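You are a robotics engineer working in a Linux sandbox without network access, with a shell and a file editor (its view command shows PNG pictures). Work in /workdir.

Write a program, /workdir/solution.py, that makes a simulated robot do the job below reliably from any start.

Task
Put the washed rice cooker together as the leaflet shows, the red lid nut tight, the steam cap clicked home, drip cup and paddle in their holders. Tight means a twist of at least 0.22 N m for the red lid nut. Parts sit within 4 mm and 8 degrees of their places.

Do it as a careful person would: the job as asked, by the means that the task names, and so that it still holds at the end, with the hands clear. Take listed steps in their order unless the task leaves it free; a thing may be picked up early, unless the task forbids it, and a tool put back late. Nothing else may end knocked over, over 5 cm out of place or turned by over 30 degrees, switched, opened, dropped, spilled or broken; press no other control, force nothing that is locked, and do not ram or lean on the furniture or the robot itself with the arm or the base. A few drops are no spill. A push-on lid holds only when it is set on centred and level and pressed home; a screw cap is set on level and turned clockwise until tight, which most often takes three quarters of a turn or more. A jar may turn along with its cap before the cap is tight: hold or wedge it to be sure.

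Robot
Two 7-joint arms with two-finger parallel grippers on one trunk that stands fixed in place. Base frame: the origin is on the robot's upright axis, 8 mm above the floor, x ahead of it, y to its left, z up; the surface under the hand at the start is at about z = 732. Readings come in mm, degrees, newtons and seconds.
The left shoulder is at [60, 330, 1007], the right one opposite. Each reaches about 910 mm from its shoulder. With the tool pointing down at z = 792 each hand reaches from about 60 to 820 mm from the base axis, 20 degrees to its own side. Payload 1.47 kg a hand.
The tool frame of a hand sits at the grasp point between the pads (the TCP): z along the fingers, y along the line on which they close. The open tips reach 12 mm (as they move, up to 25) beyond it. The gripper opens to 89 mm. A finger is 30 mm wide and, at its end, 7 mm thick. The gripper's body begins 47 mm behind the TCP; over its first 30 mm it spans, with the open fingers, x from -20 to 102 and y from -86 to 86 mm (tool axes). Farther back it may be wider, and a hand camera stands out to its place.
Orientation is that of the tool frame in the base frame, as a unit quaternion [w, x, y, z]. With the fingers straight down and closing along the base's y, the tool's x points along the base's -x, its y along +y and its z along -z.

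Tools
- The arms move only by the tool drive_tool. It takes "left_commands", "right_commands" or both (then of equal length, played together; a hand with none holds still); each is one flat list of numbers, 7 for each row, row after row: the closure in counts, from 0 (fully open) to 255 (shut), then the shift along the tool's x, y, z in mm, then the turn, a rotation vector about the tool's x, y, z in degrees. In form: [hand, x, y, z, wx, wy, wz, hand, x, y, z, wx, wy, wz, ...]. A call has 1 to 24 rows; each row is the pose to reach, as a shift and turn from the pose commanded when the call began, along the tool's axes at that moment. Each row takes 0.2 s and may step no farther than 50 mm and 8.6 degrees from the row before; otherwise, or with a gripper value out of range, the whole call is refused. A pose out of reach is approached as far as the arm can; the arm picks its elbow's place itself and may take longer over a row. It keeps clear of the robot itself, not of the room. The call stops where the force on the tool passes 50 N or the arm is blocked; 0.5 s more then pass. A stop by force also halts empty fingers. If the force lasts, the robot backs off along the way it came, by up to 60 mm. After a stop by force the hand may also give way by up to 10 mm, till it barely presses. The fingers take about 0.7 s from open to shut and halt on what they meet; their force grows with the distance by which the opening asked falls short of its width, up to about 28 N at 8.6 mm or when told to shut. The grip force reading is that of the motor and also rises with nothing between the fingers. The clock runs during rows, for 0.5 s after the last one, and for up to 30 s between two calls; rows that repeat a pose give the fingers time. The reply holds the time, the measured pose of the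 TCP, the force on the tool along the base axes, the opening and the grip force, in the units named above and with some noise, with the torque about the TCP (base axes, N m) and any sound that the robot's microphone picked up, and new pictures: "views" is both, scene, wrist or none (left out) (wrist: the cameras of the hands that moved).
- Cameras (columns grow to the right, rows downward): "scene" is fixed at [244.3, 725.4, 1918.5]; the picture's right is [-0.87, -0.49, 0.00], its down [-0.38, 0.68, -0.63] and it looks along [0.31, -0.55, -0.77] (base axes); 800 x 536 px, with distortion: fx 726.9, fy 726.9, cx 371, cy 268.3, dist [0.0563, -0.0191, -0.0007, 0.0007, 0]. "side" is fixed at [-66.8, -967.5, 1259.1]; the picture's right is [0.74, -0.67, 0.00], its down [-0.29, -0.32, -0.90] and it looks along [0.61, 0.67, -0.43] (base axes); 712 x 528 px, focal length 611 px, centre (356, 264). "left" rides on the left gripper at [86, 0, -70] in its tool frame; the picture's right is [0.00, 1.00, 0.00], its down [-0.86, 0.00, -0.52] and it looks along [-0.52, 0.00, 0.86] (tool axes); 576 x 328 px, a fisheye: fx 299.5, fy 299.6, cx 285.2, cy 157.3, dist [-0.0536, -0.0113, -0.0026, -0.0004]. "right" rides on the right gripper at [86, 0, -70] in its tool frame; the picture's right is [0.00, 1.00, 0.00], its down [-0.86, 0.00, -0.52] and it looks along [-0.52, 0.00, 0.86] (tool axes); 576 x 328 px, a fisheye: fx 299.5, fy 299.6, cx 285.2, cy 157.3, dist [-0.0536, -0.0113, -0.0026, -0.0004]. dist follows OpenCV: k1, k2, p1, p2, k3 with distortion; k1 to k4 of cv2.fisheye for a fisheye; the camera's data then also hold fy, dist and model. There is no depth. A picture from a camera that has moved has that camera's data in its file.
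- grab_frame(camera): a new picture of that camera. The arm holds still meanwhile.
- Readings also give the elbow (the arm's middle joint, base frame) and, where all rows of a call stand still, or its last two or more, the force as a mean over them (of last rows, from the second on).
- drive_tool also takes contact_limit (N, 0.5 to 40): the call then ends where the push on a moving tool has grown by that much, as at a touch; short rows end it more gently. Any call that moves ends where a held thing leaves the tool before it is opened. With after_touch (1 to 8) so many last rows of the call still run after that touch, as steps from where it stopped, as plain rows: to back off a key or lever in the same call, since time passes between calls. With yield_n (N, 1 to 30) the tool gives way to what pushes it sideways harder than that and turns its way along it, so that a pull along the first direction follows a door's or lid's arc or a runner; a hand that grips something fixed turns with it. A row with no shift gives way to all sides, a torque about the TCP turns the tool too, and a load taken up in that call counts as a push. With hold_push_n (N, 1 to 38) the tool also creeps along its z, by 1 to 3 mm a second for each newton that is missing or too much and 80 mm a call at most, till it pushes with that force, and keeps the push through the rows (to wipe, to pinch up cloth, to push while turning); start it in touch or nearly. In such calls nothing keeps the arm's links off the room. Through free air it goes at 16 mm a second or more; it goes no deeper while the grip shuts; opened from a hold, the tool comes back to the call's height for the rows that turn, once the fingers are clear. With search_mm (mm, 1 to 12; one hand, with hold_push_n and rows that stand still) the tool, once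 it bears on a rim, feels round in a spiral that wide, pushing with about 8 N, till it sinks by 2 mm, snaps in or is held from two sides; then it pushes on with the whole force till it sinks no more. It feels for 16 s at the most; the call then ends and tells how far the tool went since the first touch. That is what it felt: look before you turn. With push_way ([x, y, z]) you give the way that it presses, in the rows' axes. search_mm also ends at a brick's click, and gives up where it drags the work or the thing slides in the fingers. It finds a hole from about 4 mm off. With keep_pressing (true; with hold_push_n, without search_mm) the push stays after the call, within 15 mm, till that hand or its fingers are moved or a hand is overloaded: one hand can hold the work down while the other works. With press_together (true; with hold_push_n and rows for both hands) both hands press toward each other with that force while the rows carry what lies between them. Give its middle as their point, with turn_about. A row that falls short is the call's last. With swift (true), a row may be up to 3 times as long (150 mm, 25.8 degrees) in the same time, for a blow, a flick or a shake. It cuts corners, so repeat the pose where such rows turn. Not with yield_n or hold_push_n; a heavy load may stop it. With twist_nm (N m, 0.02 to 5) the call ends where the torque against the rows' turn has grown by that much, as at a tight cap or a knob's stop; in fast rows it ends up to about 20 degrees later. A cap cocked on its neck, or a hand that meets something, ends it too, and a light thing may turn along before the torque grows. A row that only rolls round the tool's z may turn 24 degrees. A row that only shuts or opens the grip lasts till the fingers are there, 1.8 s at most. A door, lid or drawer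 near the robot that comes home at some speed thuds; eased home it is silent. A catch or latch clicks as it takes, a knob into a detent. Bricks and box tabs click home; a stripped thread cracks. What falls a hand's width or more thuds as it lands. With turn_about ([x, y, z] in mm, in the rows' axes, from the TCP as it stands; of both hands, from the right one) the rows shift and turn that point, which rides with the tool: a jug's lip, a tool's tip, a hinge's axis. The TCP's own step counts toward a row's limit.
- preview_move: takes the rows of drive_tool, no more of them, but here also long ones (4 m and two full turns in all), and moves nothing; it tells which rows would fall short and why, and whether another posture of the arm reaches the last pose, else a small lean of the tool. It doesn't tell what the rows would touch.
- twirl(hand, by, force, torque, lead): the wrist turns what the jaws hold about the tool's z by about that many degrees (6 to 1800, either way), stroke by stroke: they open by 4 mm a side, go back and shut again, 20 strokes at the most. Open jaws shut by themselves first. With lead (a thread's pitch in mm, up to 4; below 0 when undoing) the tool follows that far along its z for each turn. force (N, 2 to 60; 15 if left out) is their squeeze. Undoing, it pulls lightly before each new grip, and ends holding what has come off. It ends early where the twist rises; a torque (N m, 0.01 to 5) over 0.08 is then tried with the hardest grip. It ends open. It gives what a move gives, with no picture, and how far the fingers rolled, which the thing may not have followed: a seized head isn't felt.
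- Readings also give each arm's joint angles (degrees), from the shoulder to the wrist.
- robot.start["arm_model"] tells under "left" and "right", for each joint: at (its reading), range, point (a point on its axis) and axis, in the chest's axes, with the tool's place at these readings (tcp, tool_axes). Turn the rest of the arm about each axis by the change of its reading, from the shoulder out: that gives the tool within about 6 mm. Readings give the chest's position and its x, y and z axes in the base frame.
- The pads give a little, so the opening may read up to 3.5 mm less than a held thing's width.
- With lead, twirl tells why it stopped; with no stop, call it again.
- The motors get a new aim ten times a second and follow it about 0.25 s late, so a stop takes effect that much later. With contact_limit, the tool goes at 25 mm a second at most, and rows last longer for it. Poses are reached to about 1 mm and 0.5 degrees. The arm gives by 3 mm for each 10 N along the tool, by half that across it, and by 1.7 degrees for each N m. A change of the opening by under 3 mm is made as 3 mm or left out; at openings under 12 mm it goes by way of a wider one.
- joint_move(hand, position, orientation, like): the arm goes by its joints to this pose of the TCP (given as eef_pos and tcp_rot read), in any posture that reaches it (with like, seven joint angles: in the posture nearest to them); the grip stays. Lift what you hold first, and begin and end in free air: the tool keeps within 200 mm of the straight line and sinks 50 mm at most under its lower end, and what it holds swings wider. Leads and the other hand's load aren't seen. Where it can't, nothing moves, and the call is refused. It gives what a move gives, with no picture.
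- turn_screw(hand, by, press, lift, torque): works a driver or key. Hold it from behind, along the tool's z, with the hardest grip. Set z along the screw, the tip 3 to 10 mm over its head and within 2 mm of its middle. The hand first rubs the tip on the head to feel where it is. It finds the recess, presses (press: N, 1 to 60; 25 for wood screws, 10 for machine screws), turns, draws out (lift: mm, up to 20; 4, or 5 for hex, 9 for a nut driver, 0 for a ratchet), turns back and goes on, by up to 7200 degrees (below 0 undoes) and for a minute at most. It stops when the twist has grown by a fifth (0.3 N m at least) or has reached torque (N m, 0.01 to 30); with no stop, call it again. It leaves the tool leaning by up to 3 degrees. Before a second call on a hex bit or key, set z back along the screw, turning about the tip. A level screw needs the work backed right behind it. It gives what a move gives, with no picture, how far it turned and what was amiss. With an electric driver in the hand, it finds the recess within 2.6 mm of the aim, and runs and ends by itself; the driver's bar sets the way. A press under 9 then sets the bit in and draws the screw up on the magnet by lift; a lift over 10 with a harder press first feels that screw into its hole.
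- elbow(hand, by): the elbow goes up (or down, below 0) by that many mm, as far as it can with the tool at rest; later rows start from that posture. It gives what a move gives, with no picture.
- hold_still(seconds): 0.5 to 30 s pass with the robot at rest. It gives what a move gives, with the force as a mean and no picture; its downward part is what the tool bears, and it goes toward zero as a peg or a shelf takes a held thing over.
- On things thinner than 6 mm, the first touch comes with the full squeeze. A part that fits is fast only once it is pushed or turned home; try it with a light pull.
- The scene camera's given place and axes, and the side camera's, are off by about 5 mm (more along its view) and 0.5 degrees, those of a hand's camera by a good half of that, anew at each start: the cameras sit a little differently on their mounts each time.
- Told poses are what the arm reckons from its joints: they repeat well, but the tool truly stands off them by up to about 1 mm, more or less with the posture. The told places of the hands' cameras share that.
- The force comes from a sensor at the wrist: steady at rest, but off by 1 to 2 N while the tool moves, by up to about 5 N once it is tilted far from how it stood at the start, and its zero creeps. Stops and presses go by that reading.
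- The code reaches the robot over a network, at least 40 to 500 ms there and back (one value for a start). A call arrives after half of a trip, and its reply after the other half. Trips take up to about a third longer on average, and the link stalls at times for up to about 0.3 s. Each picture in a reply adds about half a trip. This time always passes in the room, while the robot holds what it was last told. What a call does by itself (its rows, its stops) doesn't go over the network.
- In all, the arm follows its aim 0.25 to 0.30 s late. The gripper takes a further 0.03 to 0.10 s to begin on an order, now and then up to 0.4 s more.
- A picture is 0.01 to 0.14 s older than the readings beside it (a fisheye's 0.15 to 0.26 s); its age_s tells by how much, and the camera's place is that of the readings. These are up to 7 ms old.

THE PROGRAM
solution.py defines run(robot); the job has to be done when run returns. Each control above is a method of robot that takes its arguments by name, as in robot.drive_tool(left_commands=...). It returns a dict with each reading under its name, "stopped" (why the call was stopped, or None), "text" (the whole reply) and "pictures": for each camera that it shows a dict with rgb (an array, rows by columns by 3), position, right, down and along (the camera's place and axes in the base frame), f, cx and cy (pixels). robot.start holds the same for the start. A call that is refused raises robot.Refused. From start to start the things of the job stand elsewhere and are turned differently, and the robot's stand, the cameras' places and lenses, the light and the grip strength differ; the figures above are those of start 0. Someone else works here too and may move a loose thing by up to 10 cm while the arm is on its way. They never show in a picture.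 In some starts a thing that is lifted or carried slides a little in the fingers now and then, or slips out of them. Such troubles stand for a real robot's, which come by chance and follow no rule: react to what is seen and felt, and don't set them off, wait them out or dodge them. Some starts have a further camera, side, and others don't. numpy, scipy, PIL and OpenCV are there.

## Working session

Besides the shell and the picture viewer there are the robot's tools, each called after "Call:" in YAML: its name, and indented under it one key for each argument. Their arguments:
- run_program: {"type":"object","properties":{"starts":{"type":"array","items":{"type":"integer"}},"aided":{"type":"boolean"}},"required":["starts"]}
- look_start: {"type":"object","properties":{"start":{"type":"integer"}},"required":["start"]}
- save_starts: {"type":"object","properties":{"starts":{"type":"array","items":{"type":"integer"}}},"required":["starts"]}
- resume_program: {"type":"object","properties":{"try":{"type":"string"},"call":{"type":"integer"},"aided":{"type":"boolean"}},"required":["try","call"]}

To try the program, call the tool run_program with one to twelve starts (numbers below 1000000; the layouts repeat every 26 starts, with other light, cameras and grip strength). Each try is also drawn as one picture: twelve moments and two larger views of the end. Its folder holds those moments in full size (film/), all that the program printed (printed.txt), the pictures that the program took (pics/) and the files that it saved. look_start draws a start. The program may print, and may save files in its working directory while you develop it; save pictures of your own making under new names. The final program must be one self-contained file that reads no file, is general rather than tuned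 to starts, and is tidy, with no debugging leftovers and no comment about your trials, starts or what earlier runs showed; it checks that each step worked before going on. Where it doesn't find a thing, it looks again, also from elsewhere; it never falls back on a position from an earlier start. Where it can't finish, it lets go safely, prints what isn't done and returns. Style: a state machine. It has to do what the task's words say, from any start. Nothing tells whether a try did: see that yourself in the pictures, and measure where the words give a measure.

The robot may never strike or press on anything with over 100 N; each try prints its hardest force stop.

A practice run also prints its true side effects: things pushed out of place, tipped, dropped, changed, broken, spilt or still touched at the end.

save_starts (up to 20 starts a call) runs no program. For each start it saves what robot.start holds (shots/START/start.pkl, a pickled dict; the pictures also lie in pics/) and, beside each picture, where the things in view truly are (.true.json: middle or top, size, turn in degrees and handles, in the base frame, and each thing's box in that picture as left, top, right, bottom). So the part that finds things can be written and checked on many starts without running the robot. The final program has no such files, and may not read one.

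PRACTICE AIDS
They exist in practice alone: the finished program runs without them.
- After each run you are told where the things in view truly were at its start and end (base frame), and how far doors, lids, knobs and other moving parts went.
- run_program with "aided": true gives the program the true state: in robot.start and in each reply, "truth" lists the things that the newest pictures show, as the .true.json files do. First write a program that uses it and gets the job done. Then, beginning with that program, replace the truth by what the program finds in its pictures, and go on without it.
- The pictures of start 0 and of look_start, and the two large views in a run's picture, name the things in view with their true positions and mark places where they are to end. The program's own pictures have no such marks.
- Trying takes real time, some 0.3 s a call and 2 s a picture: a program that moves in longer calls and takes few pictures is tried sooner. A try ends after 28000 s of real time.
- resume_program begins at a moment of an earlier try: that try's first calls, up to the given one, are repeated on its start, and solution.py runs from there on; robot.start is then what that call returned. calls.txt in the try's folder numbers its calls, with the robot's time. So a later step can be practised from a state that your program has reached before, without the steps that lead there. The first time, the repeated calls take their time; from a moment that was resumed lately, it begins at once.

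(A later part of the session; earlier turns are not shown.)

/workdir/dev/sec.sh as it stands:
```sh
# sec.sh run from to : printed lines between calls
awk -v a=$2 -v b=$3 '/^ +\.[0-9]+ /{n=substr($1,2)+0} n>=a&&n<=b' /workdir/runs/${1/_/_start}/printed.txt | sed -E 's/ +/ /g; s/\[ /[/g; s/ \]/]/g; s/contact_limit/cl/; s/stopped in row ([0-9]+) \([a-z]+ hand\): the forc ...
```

Call:
run_program:
  starts: [12,40,29,19]
  aided: true

```text
start 12: the program ran to its end; ended at 135 s after 61 calls; force stops 0; side effects: none; picture: runs/031_start12/film.png
truly, at the start (base frame, mm): rice cooker body middle [669.0, -167.0, 819.0], turned -90.0 degrees; inner pot middle [856.0, 116.0, 801.0], turned -95.0 degrees; steaming insert middle [630.0, 66.0, 776.0], turned -85.0 degrees; grey sealing gasket middle [589.0, -412.0, 752.0], turned -90.0 degrees; steel pressure plate middle [798.0, -426.0, 771.0], turned -89.0 degrees; cream lid shell middle [660.0, -626.0, 765.0], turned -89.0 degrees; pressure weight middle [489.0, 117.0, 758.0], turned -98.0 degrees; red float pin middle [487.0, 338.0, 765.0], turned -80.0 degrees; drip cup middle [795.0, -605.0, 769.0], turned -115.0 degrees; rice paddle middle [564.0, 326.0, 832.0], turned -80.0 degrees; red lid nut middle [630.0, 211.0, 756.0], turned -76.0 degrees; black steam cap middle [501.0, 295.0, 767.0], turned -80.0 degrees
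truly, at the end (base frame, mm): rice cooker body middle [669.0, -167.0, 819.0], turned -90.0 degrees; inner pot middle [678.0, -170.0, 836.0], turned -90.0 degrees; steaming insert middle [630.0, 66.0, 776.0], turned -85.0 degrees; grey sealing gasket middle [589.0, -412.0, 752.0], turned -90.0 degrees; steel pressure plate middle [798.0, -426.0, 771.0], turned -89.0 degrees; cream lid shell middle [660.0, -626.0, 765.0], turned -89.0 degrees; pressure weight middle [489.0, 117.0, 758.0], turned -98.0 degrees; red float pin middle [487.0, 338.0, 765.0], turned -80.0 degrees; drip cup middle [795.0, -605.0, 769.0], turned -115.0 degrees; rice paddle middle [564.0, 326.0, 832.0], turned -80.0 degrees; red lid nut middle [630.0, 211.0, 756.0], turned -76.0 degrees; black steam cap middle [501.0, 295.0, 767.0], turned -80.0 degrees; draining block middle [531.0, 321.0, 766.0], turned -80.0 degrees
-------------------------------------------------------------------------------------------------------------------------------------------------------------------------------------------------------------------------------------------------------------------------------------------------------------------------------------------------------------------------------------------------------------------------------------------------------------------------------------------------------------------------------------------------------------------------------------------------------------------------------------------------------------------------------------------------------------------------------------------------------------------------------------------------------------------------------------------------------------------------------------------------------------------------------------------------------------------------------------------------------------------------------------------------------------------------------------------------------------------------------------------------------------------------------------------------------------------------------------------------------------------------------------------------------------------------------------------------------------------------------------------------------------------------------------------------------------------------------------------------------------------------------------------------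--------------------------------------------------------------------------------------------------------------------------------------------------------------------------------------------------------------------------------------------------------------------------------------------------------------------------------------------------------------------------------------------------------------------------------------------------------------------------------------------------------------------------------------------------------------------------------------------------------------------------------------------------------------------------------------------------------------------------------------------------------------------------------------------------------------------------------------------------------------------------------------------------------------------------------------------------------------------------------------------------------------------------------------------------

start 40: the program ran to its end; ended at 218 s after 113 calls; force stops 0; side effects: none; picture: runs/031_start40/film.png
truly, at the start (base frame, mm): rice cooker body middle [662.0, -36.0, 820.0], turned -81.0 degrees; inner pot middle [907.0, 183.0, 802.0], turned -58.0 degrees; steaming insert middle [606.0, 210.0, 777.0], turned -82.0 degrees; grey sealing gasket middle [674.0, -295.0, 753.0], turned -84.0 degrees; steel pressure plate middle [898.0, -284.0, 772.0], turned -86.0 degrees; cream lid shell middle [677.0, -503.0, 766.0], turned -79.0 degrees; pressure weight middle [690.0, 324.0, 759.0], turned -98.0 degrees; red float pin middle [589.0, 468.0, 766.0], turned -102.0 degrees; drip cup middle [924.0, -428.0, 770.0], turned -45.0 degrees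; rice paddle middle [656.0, 428.0, 833.0], turned -102.0 degrees; red lid nut middle [443.0, 175.0, 757.0], turned -49.0 degrees; black steam cap middle [585.0, 423.0, 768.0], turned -102.0 degrees
truly, at the end (base frame, mm): rice cooker body middle [662.0, -36.0, 820.0], turned -81.0 degrees; inner pot middle [671.0, -39.0, 837.0], turned -82.0 degrees; steaming insert middle [606.0, 210.0, 777.0], turned -82.0 degrees; grey sealing gasket middle [674.0, -295.0, 753.0], turned -84.0 degrees; steel pressure plate middle [898.0, -284.0, 772.0], turned -86.0 degrees; cream lid shell middle [677.0, -503.0, 766.0], turned -79.0 degrees; pressure weight middle [690.0, 324.0, 759.0], turned -98.0 degrees; red float pin middle [589.0, 468.0, 766.0], turned -102.0 degrees; drip cup middle [924.0, -428.0, 770.0], turned -45.0 degrees; rice paddle middle [656.0, 428.0, 833.0], turned -102.0 degrees; red lid nut middle [443.0, 175.0, 757.0], turned -49.0 degrees; black steam cap middle [585.0, 423.0, 768.0], turned -102.0 degrees; draining block middle [624.0, 435.0, 767.0], turned -102.0 degrees
----------------------------------------------------------------------------------------------------------------------------------------------------------------------------------------------------------------------------------------------------------------------------------------------------------------------------------------------------------------------------------------------------------------------------------------------------------------------------------------------------------------------------------------------------------------------------------------------------------------------------------------------------------------------------------------------------------------------------------------------------------------------------------------------------------------------------------------------------------------------------------------------------------------------------------------------------------------------------------------------------------------------------------------------------------------------------------------------------------------------------------------------------------------------------------------------------------------------------------------------------------------------------------------------------------------------------------------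-----------------------------------------------------------------------------------------------------------------------------------------------------------------------------------------------------------------------------------------------------------------------------------------------------------------------------------------------------------------------------------------------------------------------------------------------------------------------------------------------------------------------------------------------------------------------------------------------------------------------------------------------------------------------------------------------------------------------------------------------------------------------------------------------------------------------------------------------------------------------------------------------------------------------------------------------------------------------------------------------------------------------------------------------------------------------------------------------------------------------------------------------------------------------------------------------------------------------------------------------------------

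start 29: the program ran to its end; ended at 236 s after 132 calls; force stops 0; side effects: none; picture: runs/031_start29/film.png
truly, at the start (base frame, mm): rice cooker body middle [674.0, -238.0, 817.0], turned -98.0 degrees; inner pot middle [835.0, 19.0, 799.0], turned -99.0 degrees; steaming insert middle [614.0, 25.0, 774.0], turned -106.0 degrees; grey sealing gasket middle [469.0, -468.0, 750.0], turned -101.0 degrees; steel pressure plate middle [776.0, -526.0, 769.0], turned -99.0 degrees; cream lid shell middle [514.0, -705.0, 763.0], turned -100.0 degrees; pressure weight middle [693.0, 123.0, 756.0], turned -71.0 degrees; red float pin middle [602.0, 288.0, 763.0], turned -95.0 degrees; drip cup middle [690.0, -666.0, 767.0], turned -73.0 degrees; rice paddle middle [674.0, 257.0, 830.0], turned -95.0 degrees; red lid nut middle [539.0, 179.0, 755.0], turned -109.0 degrees; black steam cap middle [604.0, 243.0, 766.0], turned -95.0 degrees; draining block middle [640.0, 260.0, 764.0], turned -95.0 degrees
truly, at the end (base frame, mm): rice cooker body middle [674.0, -238.0, 817.0], turned -98.0 degrees; inner pot middle [682.0, -243.0, 834.0], turned -98.0 degrees; steaming insert middle [614.0, 25.0, 774.0], turned -106.0 degrees; grey sealing gasket middle [469.0, -468.0, 750.0], turned -101.0 degrees; steel pressure plate middle [776.0, -526.0, 769.0], turned -99.0 degrees; cream lid shell middle [514.0, -705.0, 763.0], turned -100.0 degrees; pressure weight middle [693.0, 123.0, 756.0], turned -71.0 degrees; red float pin middle [602.0, 288.0, 763.0], turned -95.0 degrees; drip cup middle [690.0, -666.0, 767.0], turned -73.0 degrees; rice paddle middle [674.0, 257.0, 830.0], turned -95.0 degrees; red lid nut middle [539.0, 179.0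, 755.0], turned -109.0 degrees; black steam cap middle [604.0, 243.0, 766.0], turned -95.0 degrees
--------------------------------------------------------------------------------------------------------------------------------------------------------------------------------------------------------------------------------------------------------------------------------------------------------------------------------------------------------------------------------------------------------------------------------------------------------------------------------------------------------------------------------------------------------------------------------------------------------------------------------------------------------------------------------------------------------------------------------------------------------------------------------------------------------------------------------------------------------------------------------------------------------------------------------------------------------------------------------------------------------------------------------------------------------------------------------------------------------------------------------------------------------------------------------------------------------------------------------------------------------------------------------------------------------------------------------------------------------------------------------------------------------------------------------------------------------------------------------------------------------------------------------------------------------------------------------------------------------------------------------------------------------------------------------------------------------------------------------------------------------------------------------------------------------------------------------------------------------------------------------------------------------------------------------------------------------------------------------------------------------------------------------------------------------------------------------------------------------------------------------------------------------------------------------------------------------------------------------------------------------------------------------------------------------------------------------------------------------------------------------------------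-------------------------------------------------------------------------------------------------------------------------------------------------------------------------------------------------------

start 19: the program ran to its end; ended at 123 s after 58 calls; force stops 0; side effects: none; picture: runs/031_start19/film.png
truly, at the start (base frame, mm): rice cooker body middle [726.0, -207.0, 824.0], turned -101.0 degrees; inner pot middle [887.0, 74.0, 806.0], turned -84.0 degrees; steaming insert middle [658.0, 47.0, 781.0], turned -87.0 degrees; grey sealing gasket middle [578.0, -445.0, 757.0], turned -102.0 degrees; steel pressure plate middle [811.0, -477.0, 776.0], turned -100.0 degrees; cream lid shell middle [599.0, -671.0, 770.0], turned -106.0 degrees; pressure weight middle [703.0, 209.0, 763.0], turned -125.0 degrees; red float pin middle [675.0, 329.0, 770.0], turned -101.0 degrees; drip cup middle [859.0, -625.0, 774.0], turned -94.0 degrees; rice paddle middle [743.0, 290.0, 837.0], turned -101.0 degrees; red lid nut middle [551.0, 178.0, 762.0], turned -75.0 degrees; black steam cap middle [672.0, 284.0, 773.0], turned -101.0 degrees
truly, at the end (base frame, mm): rice cooker body middle [726.0, -207.0, 824.0], turned -101.0 degrees; inner pot middle [734.0, -210.0, 841.0], turned -100.0 degrees; steaming insert middle [658.0, 47.0, 781.0], turned -87.0 degrees; grey sealing gasket middle [578.0, -445.0, 757.0], turned -102.0 degrees; steel pressure plate middle [811.0, -477.0, 776.0], turned -100.0 degrees; cream lid shell middle [599.0, -671.0, 770.0], turned -106.0 degrees; pressure weight middle [703.0, 209.0, 763.0], turned -125.0 degrees; red float pin middle [675.0, 329.0, 770.0], turned -101.0 degrees; drip cup middle [859.0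, -625.0, 774.0], turned -94.0 degrees; rice paddle middle [743.0, 290.0, 837.0], turned -101.0 degrees; red lid nut middle [551.0, 178.0, 762.0], turned -75.0 degrees; black steam cap middle [672.0, 284.0, 773.0], turned -101.0 degrees
---------------------------------------------------------------------------------------------------------------------------------------------------------------------------------------------------------------------------------------------------------------------------------------------------------------------------------------------------------------------------------------------------------------------------------------------------------------------------------------------------------------------------------------------------------------------------------------------------------------------------------------------------------------------------------------------------------------------------------------------------------------------------------------------------------------------------------------------------------------------------------------------------------------------------------------------------------------------------------------------------------------------------------------------------------------------------------------------------------------------------------------------------------------------------------------------------------------------------------------------------------------------------------------------------------------------------------------------------------------------------------------------------------------------------------------------------------------------------------------------------------------------------------------------------------------------------------------------------------------------------------------------------------------------------------------------------------------------------------------------------------------------------------------------------------------------------------------------------------------------------------------------------------------------------------------------------------------------------------------------------------------------------------------------------------------------------------------------------------------------------------------------------------------------------------------------------------------------------------------------------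------------------------------------------------------------------------------------------------------------------------------------------------------------------------------------------------------------------------------------------------------------------------------------------------------------------------------------------------
```

```bash
cd /workdir/dev; bash sec.sh 031_12 35 60 135; bash sec.sh 031_40 40 64 135; bash sec.sh 031_29 38 62 135
```

```text
 .35 l [180 -0.1 0.2 0 0 0 0.] [857.6 216.1 899.2] F [0 0.5 -0.1] T-0.04 w 26.1 
 .36 l [180 -18.7 0 22.3 0 0 0.] {'cl': 4} [857.7 216.5 870.6] F [-0.4 0 0.2] T0.02 w 26.1 
 .37 l [180 -5.5 0 6.6 0 0 -0.] {'cl': 3} [858.1 216.2 867.4] F [0 0.4 0.8] T-0.01 w 26.1 TOUCH7
 .38 l [180 -3.4 0 4.1 0 0 0.] {'cl': 3} [858.2 216.2 867.4] F [-0.2 0.4 0.9] T-0.02 w 26.1 TOUCH5
 .39 l [180 0 0 0 0 0 0.] [858.2 216.2 867.4] F [-0.5 0.3 0.4] T-0.01 w 26.1 
 .40 l [255. 0 0 0 0 0 0.] [858.3 216. 867.5] F [-0.3 -0.1 0.2] T0.01 w 12.9 
 .41 l [255. 23.6 26.7 -27.9 9.2 0 7.7] [855.6 189.5 905.] F [0 0.4 -4.6] T-0.02 w 13.2 
 .42 l [255. 31.4 -10.4 -37.5 0 0 -0.] [855.7 189.4 953.6] F [-0.3 0.2 -4.6] T-0.01 w 13.2 
== carry ['pot'] call 42 t 87 cpu 15
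 .43 l [255. 25.2 114.5 -203.4 -0.7 -3. -0.1] [732.2 51.2 1097.7] F [-0.6 0.1 -4.6] T0.00 w 13.2 
 .44 l [255. -4.6 64.4 -230.9 3.5 2. -3.5] [581.6 -34.6 1264.4] F [0.1 0.3 -4.1] T-0.01 w 13.5 
 .45 l [255. -48.2 102.6 198.1 0 0 0.] {'cl': 8} [672.3 -97. 1063.2] F [-0.4 0.4 -4.4] T-0.04 w 13.5 
== align ['pot'] call 45 t 105 cpu 15
 track see_held pot 0.96 d [-0.2 0.1 0.4] [1.8 0.7 0.7] err [-0.7 0.1 -0.5] yaw -0.4 tilt 13.9/14 | prior err [-2.5 -2.4 2.8] yaw -0.9 
 track sight body 0.50 d [0.5 -0.3 0.1] [0 0 -0.5] err [0.1 0 -0.] yaw -0.7 tilt 0.0/0 | prior err [-0.5 0.2 -0.1] yaw -0.2 tilt 0.0/0
== lower ['pot'] call 47 t 107 cpu 15
 .48 l [255. -19.1 5.8 22.8 -1.8 -0.7 -0.7] [671.4 -96.4 1032.7] F [-0.8 0.4 -4.5] T-0.03 w 13.5 
 .49 l [255. 0.6 -0.6 -0.4 -0.1 0.2 -0.] [671.6 -96.3 1034.2] F [-0.5 0.1 -4.5] T0.00 w 13.5 
 .50 l [255. -0.5 -0.3 0.2 0 0 -0.] [671.6 -95.7 1033.5] F [-0.3 0.3 -4.7] T-0.02 w 13.5 
 .51 l [255. -4.9 1.4 6. 0 0 -0.] {'cl': 3} [671.7 -95.1 1025.4] F [-0.2 0.3 -4.3] T-0.02 w 13.5 
 .52 l [255. -47.5 -13.1 57.2 -9.1 -0.1 -7.6] {'cl': 6} [671.2 -69.3 954.2] F [-0.4 -0.9 -4.6] T-0.02 w 13.9 
 .53 l [255. -30.5 -1.6 37.2 0 0 -0.] {'cl': 3} [671.4 -69.9 907.2] F [0.1 0 -2.8] T0.09 w 13.5 
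 .54 l [255. -10.2 -0.5 12.5 0 0 -0.] {'cl': 3} [671.6 -69.9 903.5] F [0.1 -0.7 -2.5] T0.05 w 13.2 TOUCH6
 .55 l [255. -7.9 -0.4 9.6 0 0 0.] {'cl': 3} [671.8 -69.7 903.5] F [-0.8 -0.1 -2.] T-0.03 w 13.2 TOUCH3
== release ['pot'] call 55 t 126 cpu 15
 .56 l [180 0 0 0 0 0 0.] [671.9 -69.6 903.7] F [-0.2 0.2 0.] T-0.01 w 26.1 
 .57 l [180 30.5 1.5 -37.1 0 0 -0.] [671.4 -69.7 951.5] F [0 0 -0.5] T0.00 w 26.1 
== check ['pot'] call 57 t 129 cpu 15
 track sight body 0.96 d [0 -0.1 -0.2] [0 0 -0.1] err [-0.5 0.2 -0.3] yaw -0.2 tilt 0.0/0 | prior err [-0.5 0.2 -0.1] yaw -0.2 tilt 0.0
 track sight pot 0.93 d [0.2 -0.1 -0.1] [0 0 0.2] err [-0.7 0.6 -0.6] yaw 0.0 tilt 0.0/0 | prior err [-1. 0.7 -0.6] yaw -0.2 tilt 0.0/0
== advance ['pot'] call 59 t 130 cpu 15
The inner pot is in place.
== plan [] call 59 t 130 cpu 15
== finish [] call 59 t 130 cpu 15
 .60 l J [-21 -39 0 139 0 60 -1] [399.9 460.1 1079.6] F [0.1 0.3 0.2] T0.00 w 26.1 
END [] t134 insert 243.4/0 gasket 286.0/0 plate 308.7/0 lid 477.8/0 nut 417.4/0 cap 568.1/0 pin 517.5/0 weight 410.1/0 paddle 636.2/1 c
---------------------------------------------------------------------------------------------------------------------------------------
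 .40 l [255. 0 0 0 0 0 -0.] [845.9 264. 869.4] F [0.6 -0.6 0.8] T-0.08 w 12.9 
 .41 l [255. 27.9 26.3 -23.6 7.7 -0.1 9.2] [860 242. 906.5] F [-0.1 1.5 0.3] T0.14 w 13.5 
 .42 l [255. 37.4 -10.4 -31.5 0 0 0.] [860.4 241.5 953.4] F [0.5 -0.3 0.2] T0.00 w 0.0 stopped in row 13 (left hand): the held thing le
Trouble: the inner pot slipped out of the fingers
== recover ['pot'] call 42 t 80 cpu 16
 .43 l [180 0 0 0 0 0 -0.] [860.5 241.4 953.5] F [0.4 -0.3 -0.1] T-0.01 w 26.1 
 .44 l [180 33.6 -9.4 -28.4 0 0 -0.] [859.9 241.2 998.2] F [0.4 -0.3 -0.3] T-0.01 w 26.1 
== search ['pot'] call 44 t 83 cpu 16
 .45 l J [30 47 -3 65 -59 55 94] [794.2 106.7 968.] F [0.2 -0.3 0.1] T-0.02 w 26.1 
 .46 l [0 0 0 0 0 0 -0.] [793.9 106.2 968.1] F [0.4 -0.3 0.] T0.00 w 88.8 
 .49 l J [-10 47 3 65 59 55 -94] [826.4 298.6 967.8] F [0 0 0.1] T-0.01 w 88.8 
 .52 l J [10 41 0 70 0 32 0] [840.1 197.9 998.8] F [0.1 0.2 0.4] T-0.06 w 88.8 
 track sight pot 0.47 d [0.4 -0.8 0.2] [0 0 -0.3] err [-198.7 -268.8 36.5] yaw -43.7 tilt 0.0/0 | prior err [-199.3 -268.1 36.3] yaw -4
 find pot 0.88 err [1.2 0.8 1.3] yaw 0.8 tilt 0.0/0
== plan ['pot'] call 54 t 98 cpu 17
 move left seat w 12 lean 50 cost 10.0 [15. 47. -2. 76. -61. 52. 105.] [30 22. -2. 111. -83. 27. 109.]
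== approach ['pot'] call 54 t 98 cpu 18
 .55 l J [18 41 -3 78 -56 55 100] [775.6 269.1 930.5] F [0.2 -0.6 0.] T-0.01 w 88.8 
 track approach pot 0.94 d [-0.4 0.3 0.7] [0 0 -0.2] err [0.9 1. 2.] yaw 0.6 tilt 0.0/0 | prior err [1.2 0.8 1.3] yaw 0.8 tilt 0.0/0
== grasp ['pot'] call 57 t 104 cpu 19
 .58 l [180 0 0 0 0 0 -0.] [775.6 269.1 930.3] F [0.2 -0.3 0.1] T-0.02 w 26.4 
 .59 l [180 -9.3 -0.5 33.1 -0.1 0 0.1] [786.9 284.6 901.8] F [0.3 -0.4 0.2] T-0.01 w 26.4 
 .60 l [180 -22.5 0 18.8 0 0 0.] {'cl': 4} [786.9 285. 872.3] F [0.2 -0.3 0.3] T-0.02 w 26.4 
 .61 l [180 -6. 0 5. 0 0 0.] {'cl': 3} [787.2 284.7 869.1] F [0.1 -0.2 0.9] T-0.01 w 26.4 TOUCH8
 .62 l [180 -3.5 0 3. 0 0 0.] {'cl': 3} [787.1 284.7 869.1] F [0.5 -0.1 0.9] T-0.02 w 26.7 TOUCH4
 .63 l [180 0 0 0 0 0 -0.] [787.1 284.7 869.1] F [0.1 -0.2 0.5] T-0.05 w 26.7 
 .64 l [255. 0 0 0 0 0 -0.] [787.2 284.8 869.4] F [0.4 0 0.7] T0.04 w 13.2 
 .38 r [255. -27.6 305.4 -138.3 0.8 0.3 -0.9] [662.8 -313.6 1100.9] F [0.9 -0.5 -4.] T0.01 w 14.0 
 .39 r [255. -25.1 -8.3 30 0 0 0.] {'cl': 8} [663.1 -314.1 1061.3] F [0.8 -0.8 -3.8] T0.03 w 14.0 
== align ['pot'] call 39 t 72 cpu 11
 track see_held pot 0.42 d [-0.9 0.8 3.2] [-1.7 -4.1 -0.1] err [-2.6 2.7 6.6] yaw -1.7 tilt 13.9/17 | prior err [-1.2 5.6 11.2] yaw 0.1
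 hunt pot 0.90 err [-0.6 -1.9 0.] yaw -0.5 tilt 17.5/17
 track sight body 0.66 d [0.8 0.6 0.] [0 0 -0.3] err [0 -0.3 0.1] yaw -0.2 tilt 0.0/0 | prior err [-0.9 -0.8 0.] yaw 0.1 tilt 0.0/0
 .42 r [255. -1.6 0.7 0.8 4.3 0.3 3.3] [662.1 -315.6 1059.6] F [0.8 -1.4 -3.6] T0.09 w 14.5 
 track see_held pot 0.90 d [-0.4 0 0.2] [-0.6 -0.2 -0.7] err [-0.7 -1.7 0.] yaw -0.1 tilt 13.1/13 | prior err [0.2 -0.5 1.8] yaw -0.2 t
 track sight body 0.65 d [0 0.1 -0.] [0 0 -0.1] err [0 -0.2 0.] yaw -0.3 tilt 0.0/0 | prior err [0 -0.3 0.1] yaw -0.2 tilt 0.0/0
== lower ['pot'] call 44 t 77 cpu 11
 .45 r [255. -16.3 -2.9 19.6 0.5 0.2 0.8] [662.8 -315.4 1034.1] F [1.2 -0.9 -3.8] T0.00 w 15.5 
 .46 r [255. -4.6 -0.7 5.4 0 0 -0.] {'cl': 3} [662.6 -313.8 1028.7] F [0.5 -0.4 -3.2] T0.05 w 15.2 TOUCH4
 .47 r [255. -1.1 -0.2 1.3 0 0 0.] {'cl': 3} [662.6 -315.3 1028.9] F [1. -0.6 -2.8] T0.08 w 15.2 TOUCH1
 .48 r [255. 11.2 1.1 -11.5 0.1 -0.2 0.1] [663.3 -315. 1043.6] F [0.6 -1.4 0.7] T0.08 w 0.0 stopped in row 4 (right hand): the held thi
== align ['pot'] call 48 t 83 cpu 11
 track see_held pot 0.18 d [0.8 -0.2 0.8] [-0.6 -1.9 -0.4] err [-2.8 2.3 58.] yaw -2.6 tilt 12.4/33 | prior err [-1.7 2.9 59.] yaw -2.4
 hunt pot 0.46 err [-5.8 -18.7 19.7] yaw -3.8 tilt 25.2/33
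 hunt pot 0.47 err [-4.6 -23. 21.6] yaw -2.8 tilt 27.9/33
 track sight body 0.88 d [-0.2 -0.7 -0.1] [0 0 0.3] err [-0.3 -0.9 -0.] yaw -0.0 tilt 0.0/0 | prior err [0 -0.2 0.] yaw -0.3 tilt 0.0/0
 .51 r [255. 12.4 8.9 -17.3 10.8 2.5 7.4] [660.5 -321.7 1065.6] F [0.3 -1.3 1.4] T0.10 w 0.0 
 track see_held pot 0.21 d [-1. -0.1 -0.1] [-0.3 0.4 0.1] err [-1.9 2. 58.8] yaw -2.3 tilt 12.0/33 | prior err [-2.1 2.1 59.6] yaw -2.0
 hunt pot 0.47 err [-5.1 -26.9 23.9] yaw -2.3 tilt 26.7/33
 hunt pot 0.48 err [-5.2 -27.2 24.3] yaw -2.3 tilt 26.8/33
 track sight body 0.84 d [0.2 0.4 0.2] [0 0 -0.] err [-0.1 -0.5 0.1] yaw -0.0 tilt 0.0/0 | prior err [-0.3 -0.9 -0.] yaw -0.0 tilt 0.0/
 .54 r [255. 9.3 3.8 -12.4 11.1 0.8 9.8] [658.7 -327.3 1080.3] F [-0.1 -1.2 0.2] T0.09 w 0.0 
 track see_held pot 0.16 d [1.3 0 0.1] [0.2 -0.5 0.8] err [-0.7 2.8 61.6] yaw -2.4 tilt 11.4/33 | prior err [-1. 1.8 59.7] yaw -2.2 til
 hunt pot 0.23 err [1.4 2.9 61.1] yaw -3.1 tilt 11.5/33
 hunt pot 0.37 err [-56. 8.5 97.] yaw -3.8 tilt 28.2/33
Trouble: the inner pot does not sit in the fingers as it should
== recover ['pot'] call 56 t 96 cpu 18
 .57 r [180 0 0 0 0 0 -0.] [658.8 -327.4 1080.3] F [-0.3 -1.2 0.5] T0.09 w 26.0 
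 .58 r [180 28.7 -17.3 -30 0 0 -0.] [658.1 -327.3 1125.7] F [-0.1 -1. 0.3] T0.07 w 26.0 
== search ['pot'] call 58 t 101 cpu 18
 .59 r J [8 15 0 100 0 43 0] [687. -242.9 1002.7] F [0.3 -0.3 0.4] T0.00 w 26.0 
 .60 r [0 0 0 0 0 0 -0.] [686.4 -242.6 1002.3] F [-0.6 0.8 -0.4] T-0.01 w 88.5 
```

```bash
cd /workdir; wc -l src/*; cat src/f_job.py
```

```text
  182 src/a_geom.py
  238 src/b_kit.py
  468 src/c_vision.py
  218 src/d_arm.py
  239 src/e_plan.py
  517 src/f_job.py
 1862 total
# ---------------------------------------------------------------- the job

ATTEMPTS = 8
FAR, NEAR = 360, 230
PLAIN = .62
TIGHT = .31
PITCH = 1.25
STROKE = 240
NUT_OPENING = 55
OFF_CENTRE, PADDLE_OFF_CENTRE = 2.4, 3.7
OVERVIEW = {'left': [(140, 45), (140, 20), (400, 20), (400, 45)],
            'right': [(-180, 45), (-180, 20), (-480, 20), (-480, 45)]}
TABLE_TOUR = [(x, y) for y in (-660, -420, -180, 60, 300, 540) for x in (500, 800)]
PECKS = sorted(grid((3.9, 1.3), (3.9, 1.3), 0, 0, 0, 0), key=lambda peck: math.hypot(*peck))
TWISTS = [(0, 0, 0, 0, 0, angle) for angle in (.8, -.8, 1.6, -1.6)]
PROUD = {'nut': 4.5, 'cap': 1.5}
RECENTRE = {'gasket': 'insert', 'weight': 'lid', 'paddle': 'paddle', 'cup': 'lid'}


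class Job:
    """The state machine. Each state is a method that returns the next state."""

    def __init__(self, robot):
        self.robot = robot
        self.arms = {side: Arm(robot, side) for side in ('left', 'right')}
        self.arm = self.arms['left']
        self.world = World()
        self.planner = Planner(self.world, {side: arm.chain for side, arm in self.arms.items()})
        self.mounts = {}
        self.todo, self.done, self.on_block = list(ORDER), [], set(ON_BLOCK)
        self.failures, self.failed_moves = 0, []
        self.move = self.held = self.goal = self.rounds = None

    def run(self):
        state = self.survey
        while state:
            try:
                state = state()
            except (Trouble, self.robot.Refused) as trouble:
                print('Trouble:', trouble)
                self.failures += 1
                state = self.recover if self.failures < ATTEMPTS + 3 else None
        if self.todo:
            print('Not done:', ', '.join(KIT[name].label for name in self.todo))

    @property
    def name(self):
        return self.todo[0]

    @property
    def part(self):
        return KIT[self.name]

    # ------------------------------------------------------------ states: finding things

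    def survey(self):
        """Looks over the whole table with both hands."""
        views = []
        for side, arm in self.arms.items():
            pictures = []
            for y, lean in OVERVIEW[side]:
                self.travel(arm, shifted(tool(0, lean), (500 + 4 * lean, y, 1080)))
                pictures.append((arm.picture(), arm.pose))
            self.mounts[side], _ = camera_mount(pictures)
            views += [View(picture, hand, arm.width, self.mounts[side]) for picture, hand in pictures]
        self.world.take_stock(views)
        return self.look_again

    def look_again(self):
        """Takes closer looks for as long as something is missing."""
        for first in range(0, len(TABLE_TOUR), 2):
            if self.world.poses.keys() < KIT.keys():
                self.world.take_stock([view for place in TABLE_TOUR[first:first + 2]
                                       for view in self.looks_at(vec(*place, self.world.table), 2)])
        missing = [KIT[name].label for name in KIT if name not in self.world.poses]
        if missing:
            print('Not found:', ', '.join(missing))
            return self.finish
        self.planner.mark_table()
        return self.plan

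    def search(self):
        """Looks for a part that is not where it was: first round its last place, then all over the table."""
        world, name, part = self.world, self.name, self.part
        last = vec(*world.poses[name][:2, 3], world.table)
        world.let_fall(name)
        tour = sorted((vec(*place, world.table) for place in TABLE_TOUR), key=lambda place: norm(place - last))
        for place in [last] + tour:
            views = list(self.looks_at(place, 3))
            world.follow('body', self.done, views)
            world.follow('block', self.on_block, views)
            if self.sight(name, shifted(world.seat_of(name), PROUD.get(name, 0) * UP), views, PLAIN) > PLAIN:
                return self.inspect if name in self.done else self.secure
            if name in self.on_block and self.sight(name, world.poses['block'] @ part.on_block, views, PLAIN) > PLAIN:
                return self.plan
            pose, merit = world.find_fallen(name, views, place, 230)
            if merit > SURE - .1 and part.rests:
                centre = part.centre(pose)
                pose, merit = world.find_fallen(name, list(self.looks_at(centre, 3, NEAR)), centre, 35)
            if merit > SURE:
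                world.poses[name] = pose
                return self.plan
        print('Not found:', self.part.label)
        return self.finish

    # ------------------------------------------------------------ states: moving a part

    def plan(self):
        if not self.todo:
            return self.finish
        self.move = self.planner.next_move(self.name, self.world.seat_of(self.name), self.failed_moves)
        self.use(self.move.side)
        return self.approach

    def approach(self):
        """Hovers over the part and sees exactly where it is."""
        arm, pick = self.arm, self.move.pick
        hand = pick.pose @ self.move.grip.pose
        hovers = [shifted(hand, 45 * way_off(hand) - back * hand[:3, 2]) for back in (25, 0)]
        arm.fingers(OPEN)
        self.travel(arm, hovers[np.isinf(arm.chain.solve(hovers, pick.joints)[1]).argmin()], pick.joints)
        spread = IN_PLACE if self.name in (*self.on_block, *self.done) else ON_TABLE
        view = self.look()
        pose, share = self.world.track(self.name, [view], pick.pose, spread, self.part.level(pick.pose))
        if share < .4:
            raise Trouble('the %s is not where it was' % self.part.label)
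        if self.name == 'cup' and self.failures and tilt_of(pose) < 10 and not self.world.opens_up(view, pose):
            return self.turn_cup
        self.world.poses[self.name] = pose
        return self.grasp

    def turn_cup(self):
        """The cup looks much the same on any narrow side, so after a fall these are tried in turn."""
        self.world.poses['cup'] = self.world.poses['cup'] @ tipped(90, self.part.middle, self.part.middle)
        self.failures += 1
        return self.plan if self.failures < ATTEMPTS else self.finish

    def grasp(self):
        arm, grip, pose = self.arm, self.move.grip, self.world.poses[self.name]
        hand, hold = pose @ grip.pose, grip.hold
        up, feel = way_off(hand), hold.touch is not None and tilt_of(pose @ inv(hold.rest)) < 5
        arm.fingers(grip.opening)
        arm.reach(shifted(hand, 32 * up), PAD)
        if arm.sink(shifted(hand, 3 * feel * up), 4, up=up):
            if (arm.pose - hand)[:3, 3] @ up > 3 + 3 * feel:
                raise Trouble('the fingers met something on their way to the %s' % self.part.label)
            arm.nudge(1.5 * up)
        elif not feel:
            arm.settle(hand, PAD)
        if feel:
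            arm.sink(shifted(hand, -5 * UP), 3, 1)
            arm.nudge(hold.touch * UP)
        arm.fingers(0)
        if not (-4.5 < arm.width - hold.width < 3 if hold.seats else 5 < arm.width < grip.opening - 3):
            raise Trouble('the fingers did not close on the %s' % self.part.label)
        self.held = inv(arm.pose) @ pose
        for either in self.arms.values():
            either.heard = ''
        return self.recentre if self.name in self.done else self.lift

    def lift(self):
        """Raises the part; on the table, it is first drawn out from under anything that overhangs it."""
        arm, part, pose = self.arm, self.part, self.world.poses[self.name]
        up = way_off(arm.pose)
        if self.name not in self.on_block and tilt_of(pose @ inv(self.move.grip.hold.rest)) < 5 \
                and apply(pose, part.hull)[:, 2].min() < self.world.table + 5:
            aside = self.planner.way_up(self.name, pose @ part.slant, up)
            arm.glide(self.hand_for(shifted(pose @ part.slant, aside), 2), 4, 1.5)
        arm.nudge(50 * up, 4)
        self.check_hold()
        return self.carry

    def carry(self):
        part, move = self.part, self.move
        self.goal = move.put.pose
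        self.rounds = [PECKS[:1], PECKS[:1] + TWISTS * bool(part.points_at) + PECKS[1:9], PECKS[:1] + PECKS[9:21]]
        self.travel(self.arm, self.hand_for(self.goal @ part.slant, move.hover), move.put.joints)
        self.check_hold()
        self.on_block.discard(self.name)
        return self.align if move.kind == 'seat' else self.set_down

    def set_down(self):
        """Rests the part on the table."""
        arm, slant = self.arm, self.part.slant
        if not arm.sink(self.hand_for(self.goal @ slant, 4), 3):
            arm.sink(self.hand_for(self.goal, -30), 3, 1.5)
        if tilt_of(slant):
            arm.glide(self.hand_for(arm.pose @ self.held @ inv(slant), 1), 4, 1.5, contact_limit=5)
        self.check_hold()
        self.world.poses[self.name] = shifted(self.goal, (arm.pose @ self.held - self.goal)[:3, 3] * (1, 1, 0))
        self.let_go()
        if self.failures >= ATTEMPTS:
            return self.finish
        return self.plan if self.move.kind == 'relay' else self.search

    def align(self):
        """Sees the part and its seat in one picture, and brings the part over the seat."""
        arm, part = self.arm, self.part
        for _ in range(4):
            view = self.look()
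            self.see_held(view)
            self.see_cooker([view], part.host)
            self.goal = self.world.nearest_seat(self.name)
            hover = self.hand_for(self.goal @ part.slant, np.clip(self.height(), part.entry + 14, part.entry + 30))
            if norm((hover - arm.pose)[:3, 3]) < 5 and norm(turn_of(inv(hover) @ arm.pose)) < 3:
                break
            arm.glide(hover, 5, 2)
            arm.check_way()
        return self.lower

    def lower(self):
        """Lowers the part into its seat. Where it stays on the rim, looks anew and feels round a few times."""
        arm, entry, slant, proud = self.arm, self.part.entry, self.part.slant, PROUD.get(self.name, 0)
        above = entry + 4
        for peck in self.rounds.pop(0):
            goal = varied(self.goal, [peck])[0]
            arm.reach(self.hand_for(goal @ slant, above), self.held[:3, 3])
            caught = tilt_of(slant) > 0 and not self.tip_in(goal)
            landed = caught or any(arm.sink(self.hand_for(goal, depth), 3, stride) for depth, stride in
                                   ((entry - 4, 2), (proud + 3, 4), (proud - 12, 1.2)) if depth < self.height())
            if not caught and proud + 2 < self.height() < entry - 2.5:
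                arm.sink(self.hand_for(goal, -10), 7, 1.5)
            self.check_hold()
            if landed and self.height() < proud + 3.5:
                return self.release
            if not landed:
                break
            if not tilt_of(slant):
                above = self.height() + 3
        arm.glide(self.hand_for(goal @ slant, max(entry + 14, above + 5)), 5, 1.5)
        if not self.rounds:
            raise Trouble('the %s does not go into its seat' % self.part.label)
        return self.align

    def recentre(self):
        """Slides a part that has crept or tipped aside back to the middle of its seat."""
        self.goal = self.world.centred(self.name)
        self.arm.reach(self.hand_for(self.goal, 0), self.held[:3, 3])
        self.release()
        return self.inspect

    def release(self):
        if self.name == 'paddle':
            self.poise_paddle()
        self.world.poses[self.name] = shifted(self.goal, PROUD.get(self.name, 0) * UP)
        self.let_go()
        return self.check

    def check(self):
        """Sees whether the part sits where it should."""
        views = itertools.chain([self.look()], self.looks_at(self.part.centre(self.goal), 2, NEAR))
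        if not any(self.see_cooker([view], self.name) for view in views):
            raise Trouble('the %s is not in its seat' % self.part.label)
        return self.secure

    def secure(self):
        return {'nut': self.take_nut, 'cap': self.press_cap}.get(self.name, self.advance)

    def advance(self):
        print('The %s is in place.' % self.part.label)
        self.done.append(self.todo.pop(0))
        self.failures, self.failed_moves = 0, []
        if self.done[-1] in RECENTRE:
            self.todo.insert(0, RECENTRE[self.done[-1]])
            return self.inspect
        return self.plan

    def inspect(self):
        """Sees whether a part with play has stayed near enough to the middle of its seat."""
        poses, name = self.world.poses, self.name
        if name == 'paddle':
            views, allowed = self.looks_at(apply(poses[name], 70 * UP), 3, 280), PADDLE_OFF_CENTRE
        else:
            views, allowed = self.looks_at(KIT['body'].centre(poses['body']), 1, 310), OFF_CENTRE
        self.see_cooker(list(views), name)
        off = apply(self.world.centred(name) - poses[name], self.part.hull[:, 2].max() / 2 * UP)
        if norm(off[:2]) > allowed and self.failures < 3:
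            self.failures += 1
        else:
            self.todo.pop(0)
            self.failures = 0
        return self.plan

    # ------------------------------------------------------------ states: nut and cap

    def take_nut(self):
        """Sets the nearer hand round the nut. It comes in leaning, which needs less reach than upright."""
        nut = self.world.poses['nut'][:3, 3]
        self.use(min(self.arms, key=lambda side: norm(nut - self.arms[side].chain.shoulder)))
        arm = self.arm
        arm.fingers(NUT_OPENING)
        self.travel(arm, self.at_nut(nut + 35 * UP, 12))
        arm.reach(self.at_nut(nut + 26 * UP, 8), PAD)
        if arm.sink(self.at_nut(nut, 8), 4):
            raise Trouble('the fingers met something on their way to the nut')
        arm.glide(self.at_nut(nut, 0))
        return self.run_down

    def run_down(self):
        """Turns the nut in long strokes until it meets resistance."""
        for _ in range(10):
            self.regrip_nut(STROKE / 2)
            if not self.arm.screw(STROKE, 10, PITCH, twist_nm=.15):
                return self.tighten
        raise Trouble('the nut does not take')

    def tighten(self):
        """Turns the nut in small steps until the wrist reads enough torque."""
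        arm = self.arm
        idle = self.regrip_nut(0)
        for _ in range(40):
            arm.screw(2, 10, PITCH)
            if arm.torque[2] - idle > TIGHT:
                return self.leave_nut
        return self.run_down

    def leave_nut(self):
        arm, poses = self.arm, self.world.poses
        arm.fingers(NUT_OPENING)
        nut = vec(*arm.aim[:2, 3], self.world.seat_of('nut')[2, 3])
        arm.screw(turn_of(inv(arm.aim) @ self.at_nut(nut, 0))[2], 23)
        arm.glide(self.at_nut(nut + 30 * UP, 10), 10)
        arm.glide(self.at_nut(nut + 60 * UP, 25))
        poses['nut'] = frame(nut)
        view = self.look()
        self.see_cooker([view], 'lid')
        self.see_cooker([view], 'nut')
        return self.advance

    def press_cap(self):
        """Presses the cap with the shut fingertips, ever harder, until it is heard to snap."""
        top = apply(self.world.poses['cap'], 26 * UP)
        side, hand, tip = self.planner.poke(top, self.arm.side)
        self.use(side)
        arm = self.arm
        arm.fingers(0)
        self.travel(arm, shifted(hand, 35 * UP))
        arm.reach(shifted(hand, 6 * UP), tip)
        idle = arm.force
        arm.sink(shifted(hand, -10 * UP), 4, 2)
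        for _ in range(18):
            load = arm.force - idle
            if self.snapped() or load[2] > 42 or not arm.nudge(load * (.5, .5, 0) - 3.5 * UP):
                break
        arm.glide(shifted(hand, 35 * UP), 10)
        if not self.snapped():
            raise Trouble('the steam cap did not click')
        self.world.poses['cap'] = self.world.seat_of('cap')
        return self.advance

    # ------------------------------------------------------------ states: trouble and end

    def recover(self):
        """Frees the hand after trouble, and goes on to look for the part."""
        arm = self.arm
        self.failed_moves += [self.move] * bool(self.move)
        if self.held is not None:
            self.world.poses[self.name] = arm.pose @ self.held
            if arm.width > 3:
                return self.put_aside
        self.held = None
        if arm.closure == 255:
            arm.fingers(max(self.move.grip.opening, arm.width + 10))
        arm.nudge(45 * UP, 10)
        if not self.todo or self.failures >= ATTEMPTS:
            return self.finish
        return self.survey if self.planner.area is None else self.search

    def put_aside(self):
        """Takes the part to a free spot; as a last resort, sets it down on what is under it."""
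        if self.failures > ATTEMPTS:
            self.goal = frame((*self.world.poses[self.name][:2, 3], self.world.table))
            return self.set_down
        self.move = self.planner.way_out(self.name, self.move)
        self.arm.nudge(10 * UP, 5)
        return self.carry

    def finish(self):
        for arm in self.arms.values():
            self.park(arm)

    # ------------------------------------------------------------ helpers

    def travel(self, arm, goal, seed=None):
        """Takes the arm to goal. A load is ferried gently, unless the wrist would pass through its straight posture."""
        joints, strain = arm.chain.solve([goal], seed)
        if not np.isfinite(strain[0]):
            raise Trouble('a pose is out of the %s arm\'s reach' % arm.side)
        load = (self.name, self.held) if self.held is not None and arm is self.arm else None
        gentle = bool(load) and min(arm.joints[5], joints[0, 5]) > STRAIGHT_WRIST
        way = self.planner.route(arm, goal, joints[0], load, gentle)
        for start, end in zip(way, way[1:]):
            if not gentle:
                arm.swing(*end)
            elif unit((start[0] - end[0])[:3, 3])[2] > .7:
                arm.ferry(start, end, contact_limit=8)
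            else:
                arm.ferry(start, end)

    def park(self, arm):
        outward = np.sign(arm.chain.shoulder[1])
        goal = shifted(tool(20 * outward, 20), (400, 460 * outward, 1080))
        if norm((goal - arm.pose)[:3, 3]) > 10:
            self.travel(arm, goal)

    def use(self, side):
        """Makes this the working arm, with the other one out of its way."""
        for arm in self.arms.values():
            if arm.side != side:
                self.park(arm)
        self.arm = self.arms[side]

    def look(self):
        return View(self.arm.picture(), self.arm.pose, self.arm.width, self.mounts[self.arm.side])

    def looks_at(self, place, count, distance=FAR):
        """Yields up to count views of the place from above, each from elsewhere."""
        for side, pose, joints in self.planner.viewpoints(place, distance, self.todo[:1])[:count]:
            self.use(side)
            self.travel(self.arm, pose, joints)
            self.arm.fingers(OPEN)
            yield self.look()

    def sight(self, name, pose, views, least):
        """How well the views show a thing about at pose; where that is better than least, notes its place."""
        if not views:
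            return 0
        if name == 'paddle':
            pose, share = self.world.hunt(name, views, varied(pose, grid(0, 0, 0, 0, (8, 2), 0)), LEANING, frame(), 5)
        else:
            pose, share = self.world.track(name, views, pose, IN_PLACE)
        if name == 'pin' and not self.world.fills(name, views, pose):  # the red ring round its hole looks alike
            return 0
        if share > least:
            self.world.poses[name] = pose
        return share

    def see_cooker(self, views, name):
        """Places the cooker as the views see it, then one of its parts on it; tells whether that part was seen."""
        poses = self.world.poses
        before = poses['body']
        body = self.sight('body', before, views, .5)
        self.world.move(self.done, poses['body'] @ inv(before))
        share = body if name == 'body' else self.sight(name, poses[name], views, .5)
        if max(body, share) < .2:
            raise Trouble('the %s is not where it should be' % KIT[name].label)
        return share > .5

    def see_held(self, view):
        """Sees how the part sits in the fingers; it may have slid down, drooped or swivelled."""
        world, prior = self.world, view.hand @ self.held
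        pose, share = world.track(self.name, [view], prior, IN_HAND, inv(self.held) @ frame(PAD))
        pivot = inv(prior) @ frame(apply(view.hand, PAD), (0, 0, bearing(view.hand[:3, 1]) - 90))
        droop = abs(self.held[1, 3]) > 30 and (18, 6)
        for doubtful, middle, spans in ((.8, -9, (0, 0, (6, 4), droop, 0, 0)),
                                        (.5, 14, (not droop and (10, 10), 0, (28, 14), droop, (24, 12), 0))):
            if share < doubtful:
                guesses = varied(shifted(prior, middle * UP), grid(*spans), pivot)
                slid, better = world.hunt(self.name, [view], guesses, SLID, pivot, 14)
                pose, share = (slid, better) if better > share + .2 else (pose, share)
        if share < .42:
            raise Trouble('the %s does not sit in the fingers as it should' % self.part.label)
        self.held, world.poses[self.name] = inv(view.hand) @ pose, pose

    def snapped(self):
        return any('snap' in arm.heard for arm in self.arms.values())

    def hand_for(self, pose, above):
        return shifted(pose, above * UP) @ inv(self.held)

    def height(self):
        """How far the held part is above its goal."""
        return (self.arm.pose @ self.held - self.goal)[2, 3]

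    def check_hold(self):
        if self.arm.width < 3:
            raise Trouble('the %s slipped out of the fingers' % self.part.label)

    def let_go(self):
        self.arm.fingers(self.move.grip.opening)
        self.held = None
        self.arm.nudge(48 * UP, 10)

    def tip_in(self, goal):
        """Dips the low edge of a slanted part into its seat and levels it on the way down; tells whether it got in."""
        arm, part = self.arm, self.part
        return not arm.sink(self.hand_for(goal @ part.slant, part.entry - 4), 3, 2) \
            and arm.glide(self.hand_for(goal, part.entry - 40), 4, 1, contact_limit=6)

    def poise_paddle(self):
        """The paddle does not stand by itself, so it is leant on the holder's outer wall; more so after a failure."""
        outward = np.sign((self.goal - self.world.poses['body'])[:3, 3] @ self.goal[:3, 0])
        change = outward * vec(2.4, 0, 0, 0, 1 + .5 * (self.failures > 1), 0)
        self.goal = varied(self.goal, [change], frame(self.part.entry * UP))[0]
        self.arm.reach(self.hand_for(self.goal, self.height() + .5), self.held[:3, 3])

    def at_nut(self, foot, lean):
        """The hand's pose with its pads beside a nut that stands at foot."""
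        hand = shifted(tool(bearing(foot - self.arm.chain.shoulder), lean), foot + 14 * UP)
        return hand @ frame(-PAD)

    def regrip_nut(self, back):
        """Opens, unwinds the wrist by whole flats to about back and shuts; gives the open hand's torque reading."""
        arm = self.arm
        arm.fingers(NUT_OPENING)
        arm.screw(-60 * round((arm.chain.roll_sense * arm.joints[6] + back) / 60), 23)
        place = (*self.world.poses['body'][:2, 3], self.world.seat_of('nut')[2, 3] + 30)
        arm.reach(shifted(tool(bearing(arm.pose[:3, 0]), 0), place), PAD)
        idle = arm.torque[2]
        arm.fingers(0)
        if abs(arm.width - KIT['nut'].holds[0].width) > 5:
            raise Trouble('the fingers did not close on the nut')
        return idle


def run(robot):
    Job(robot).run()
```

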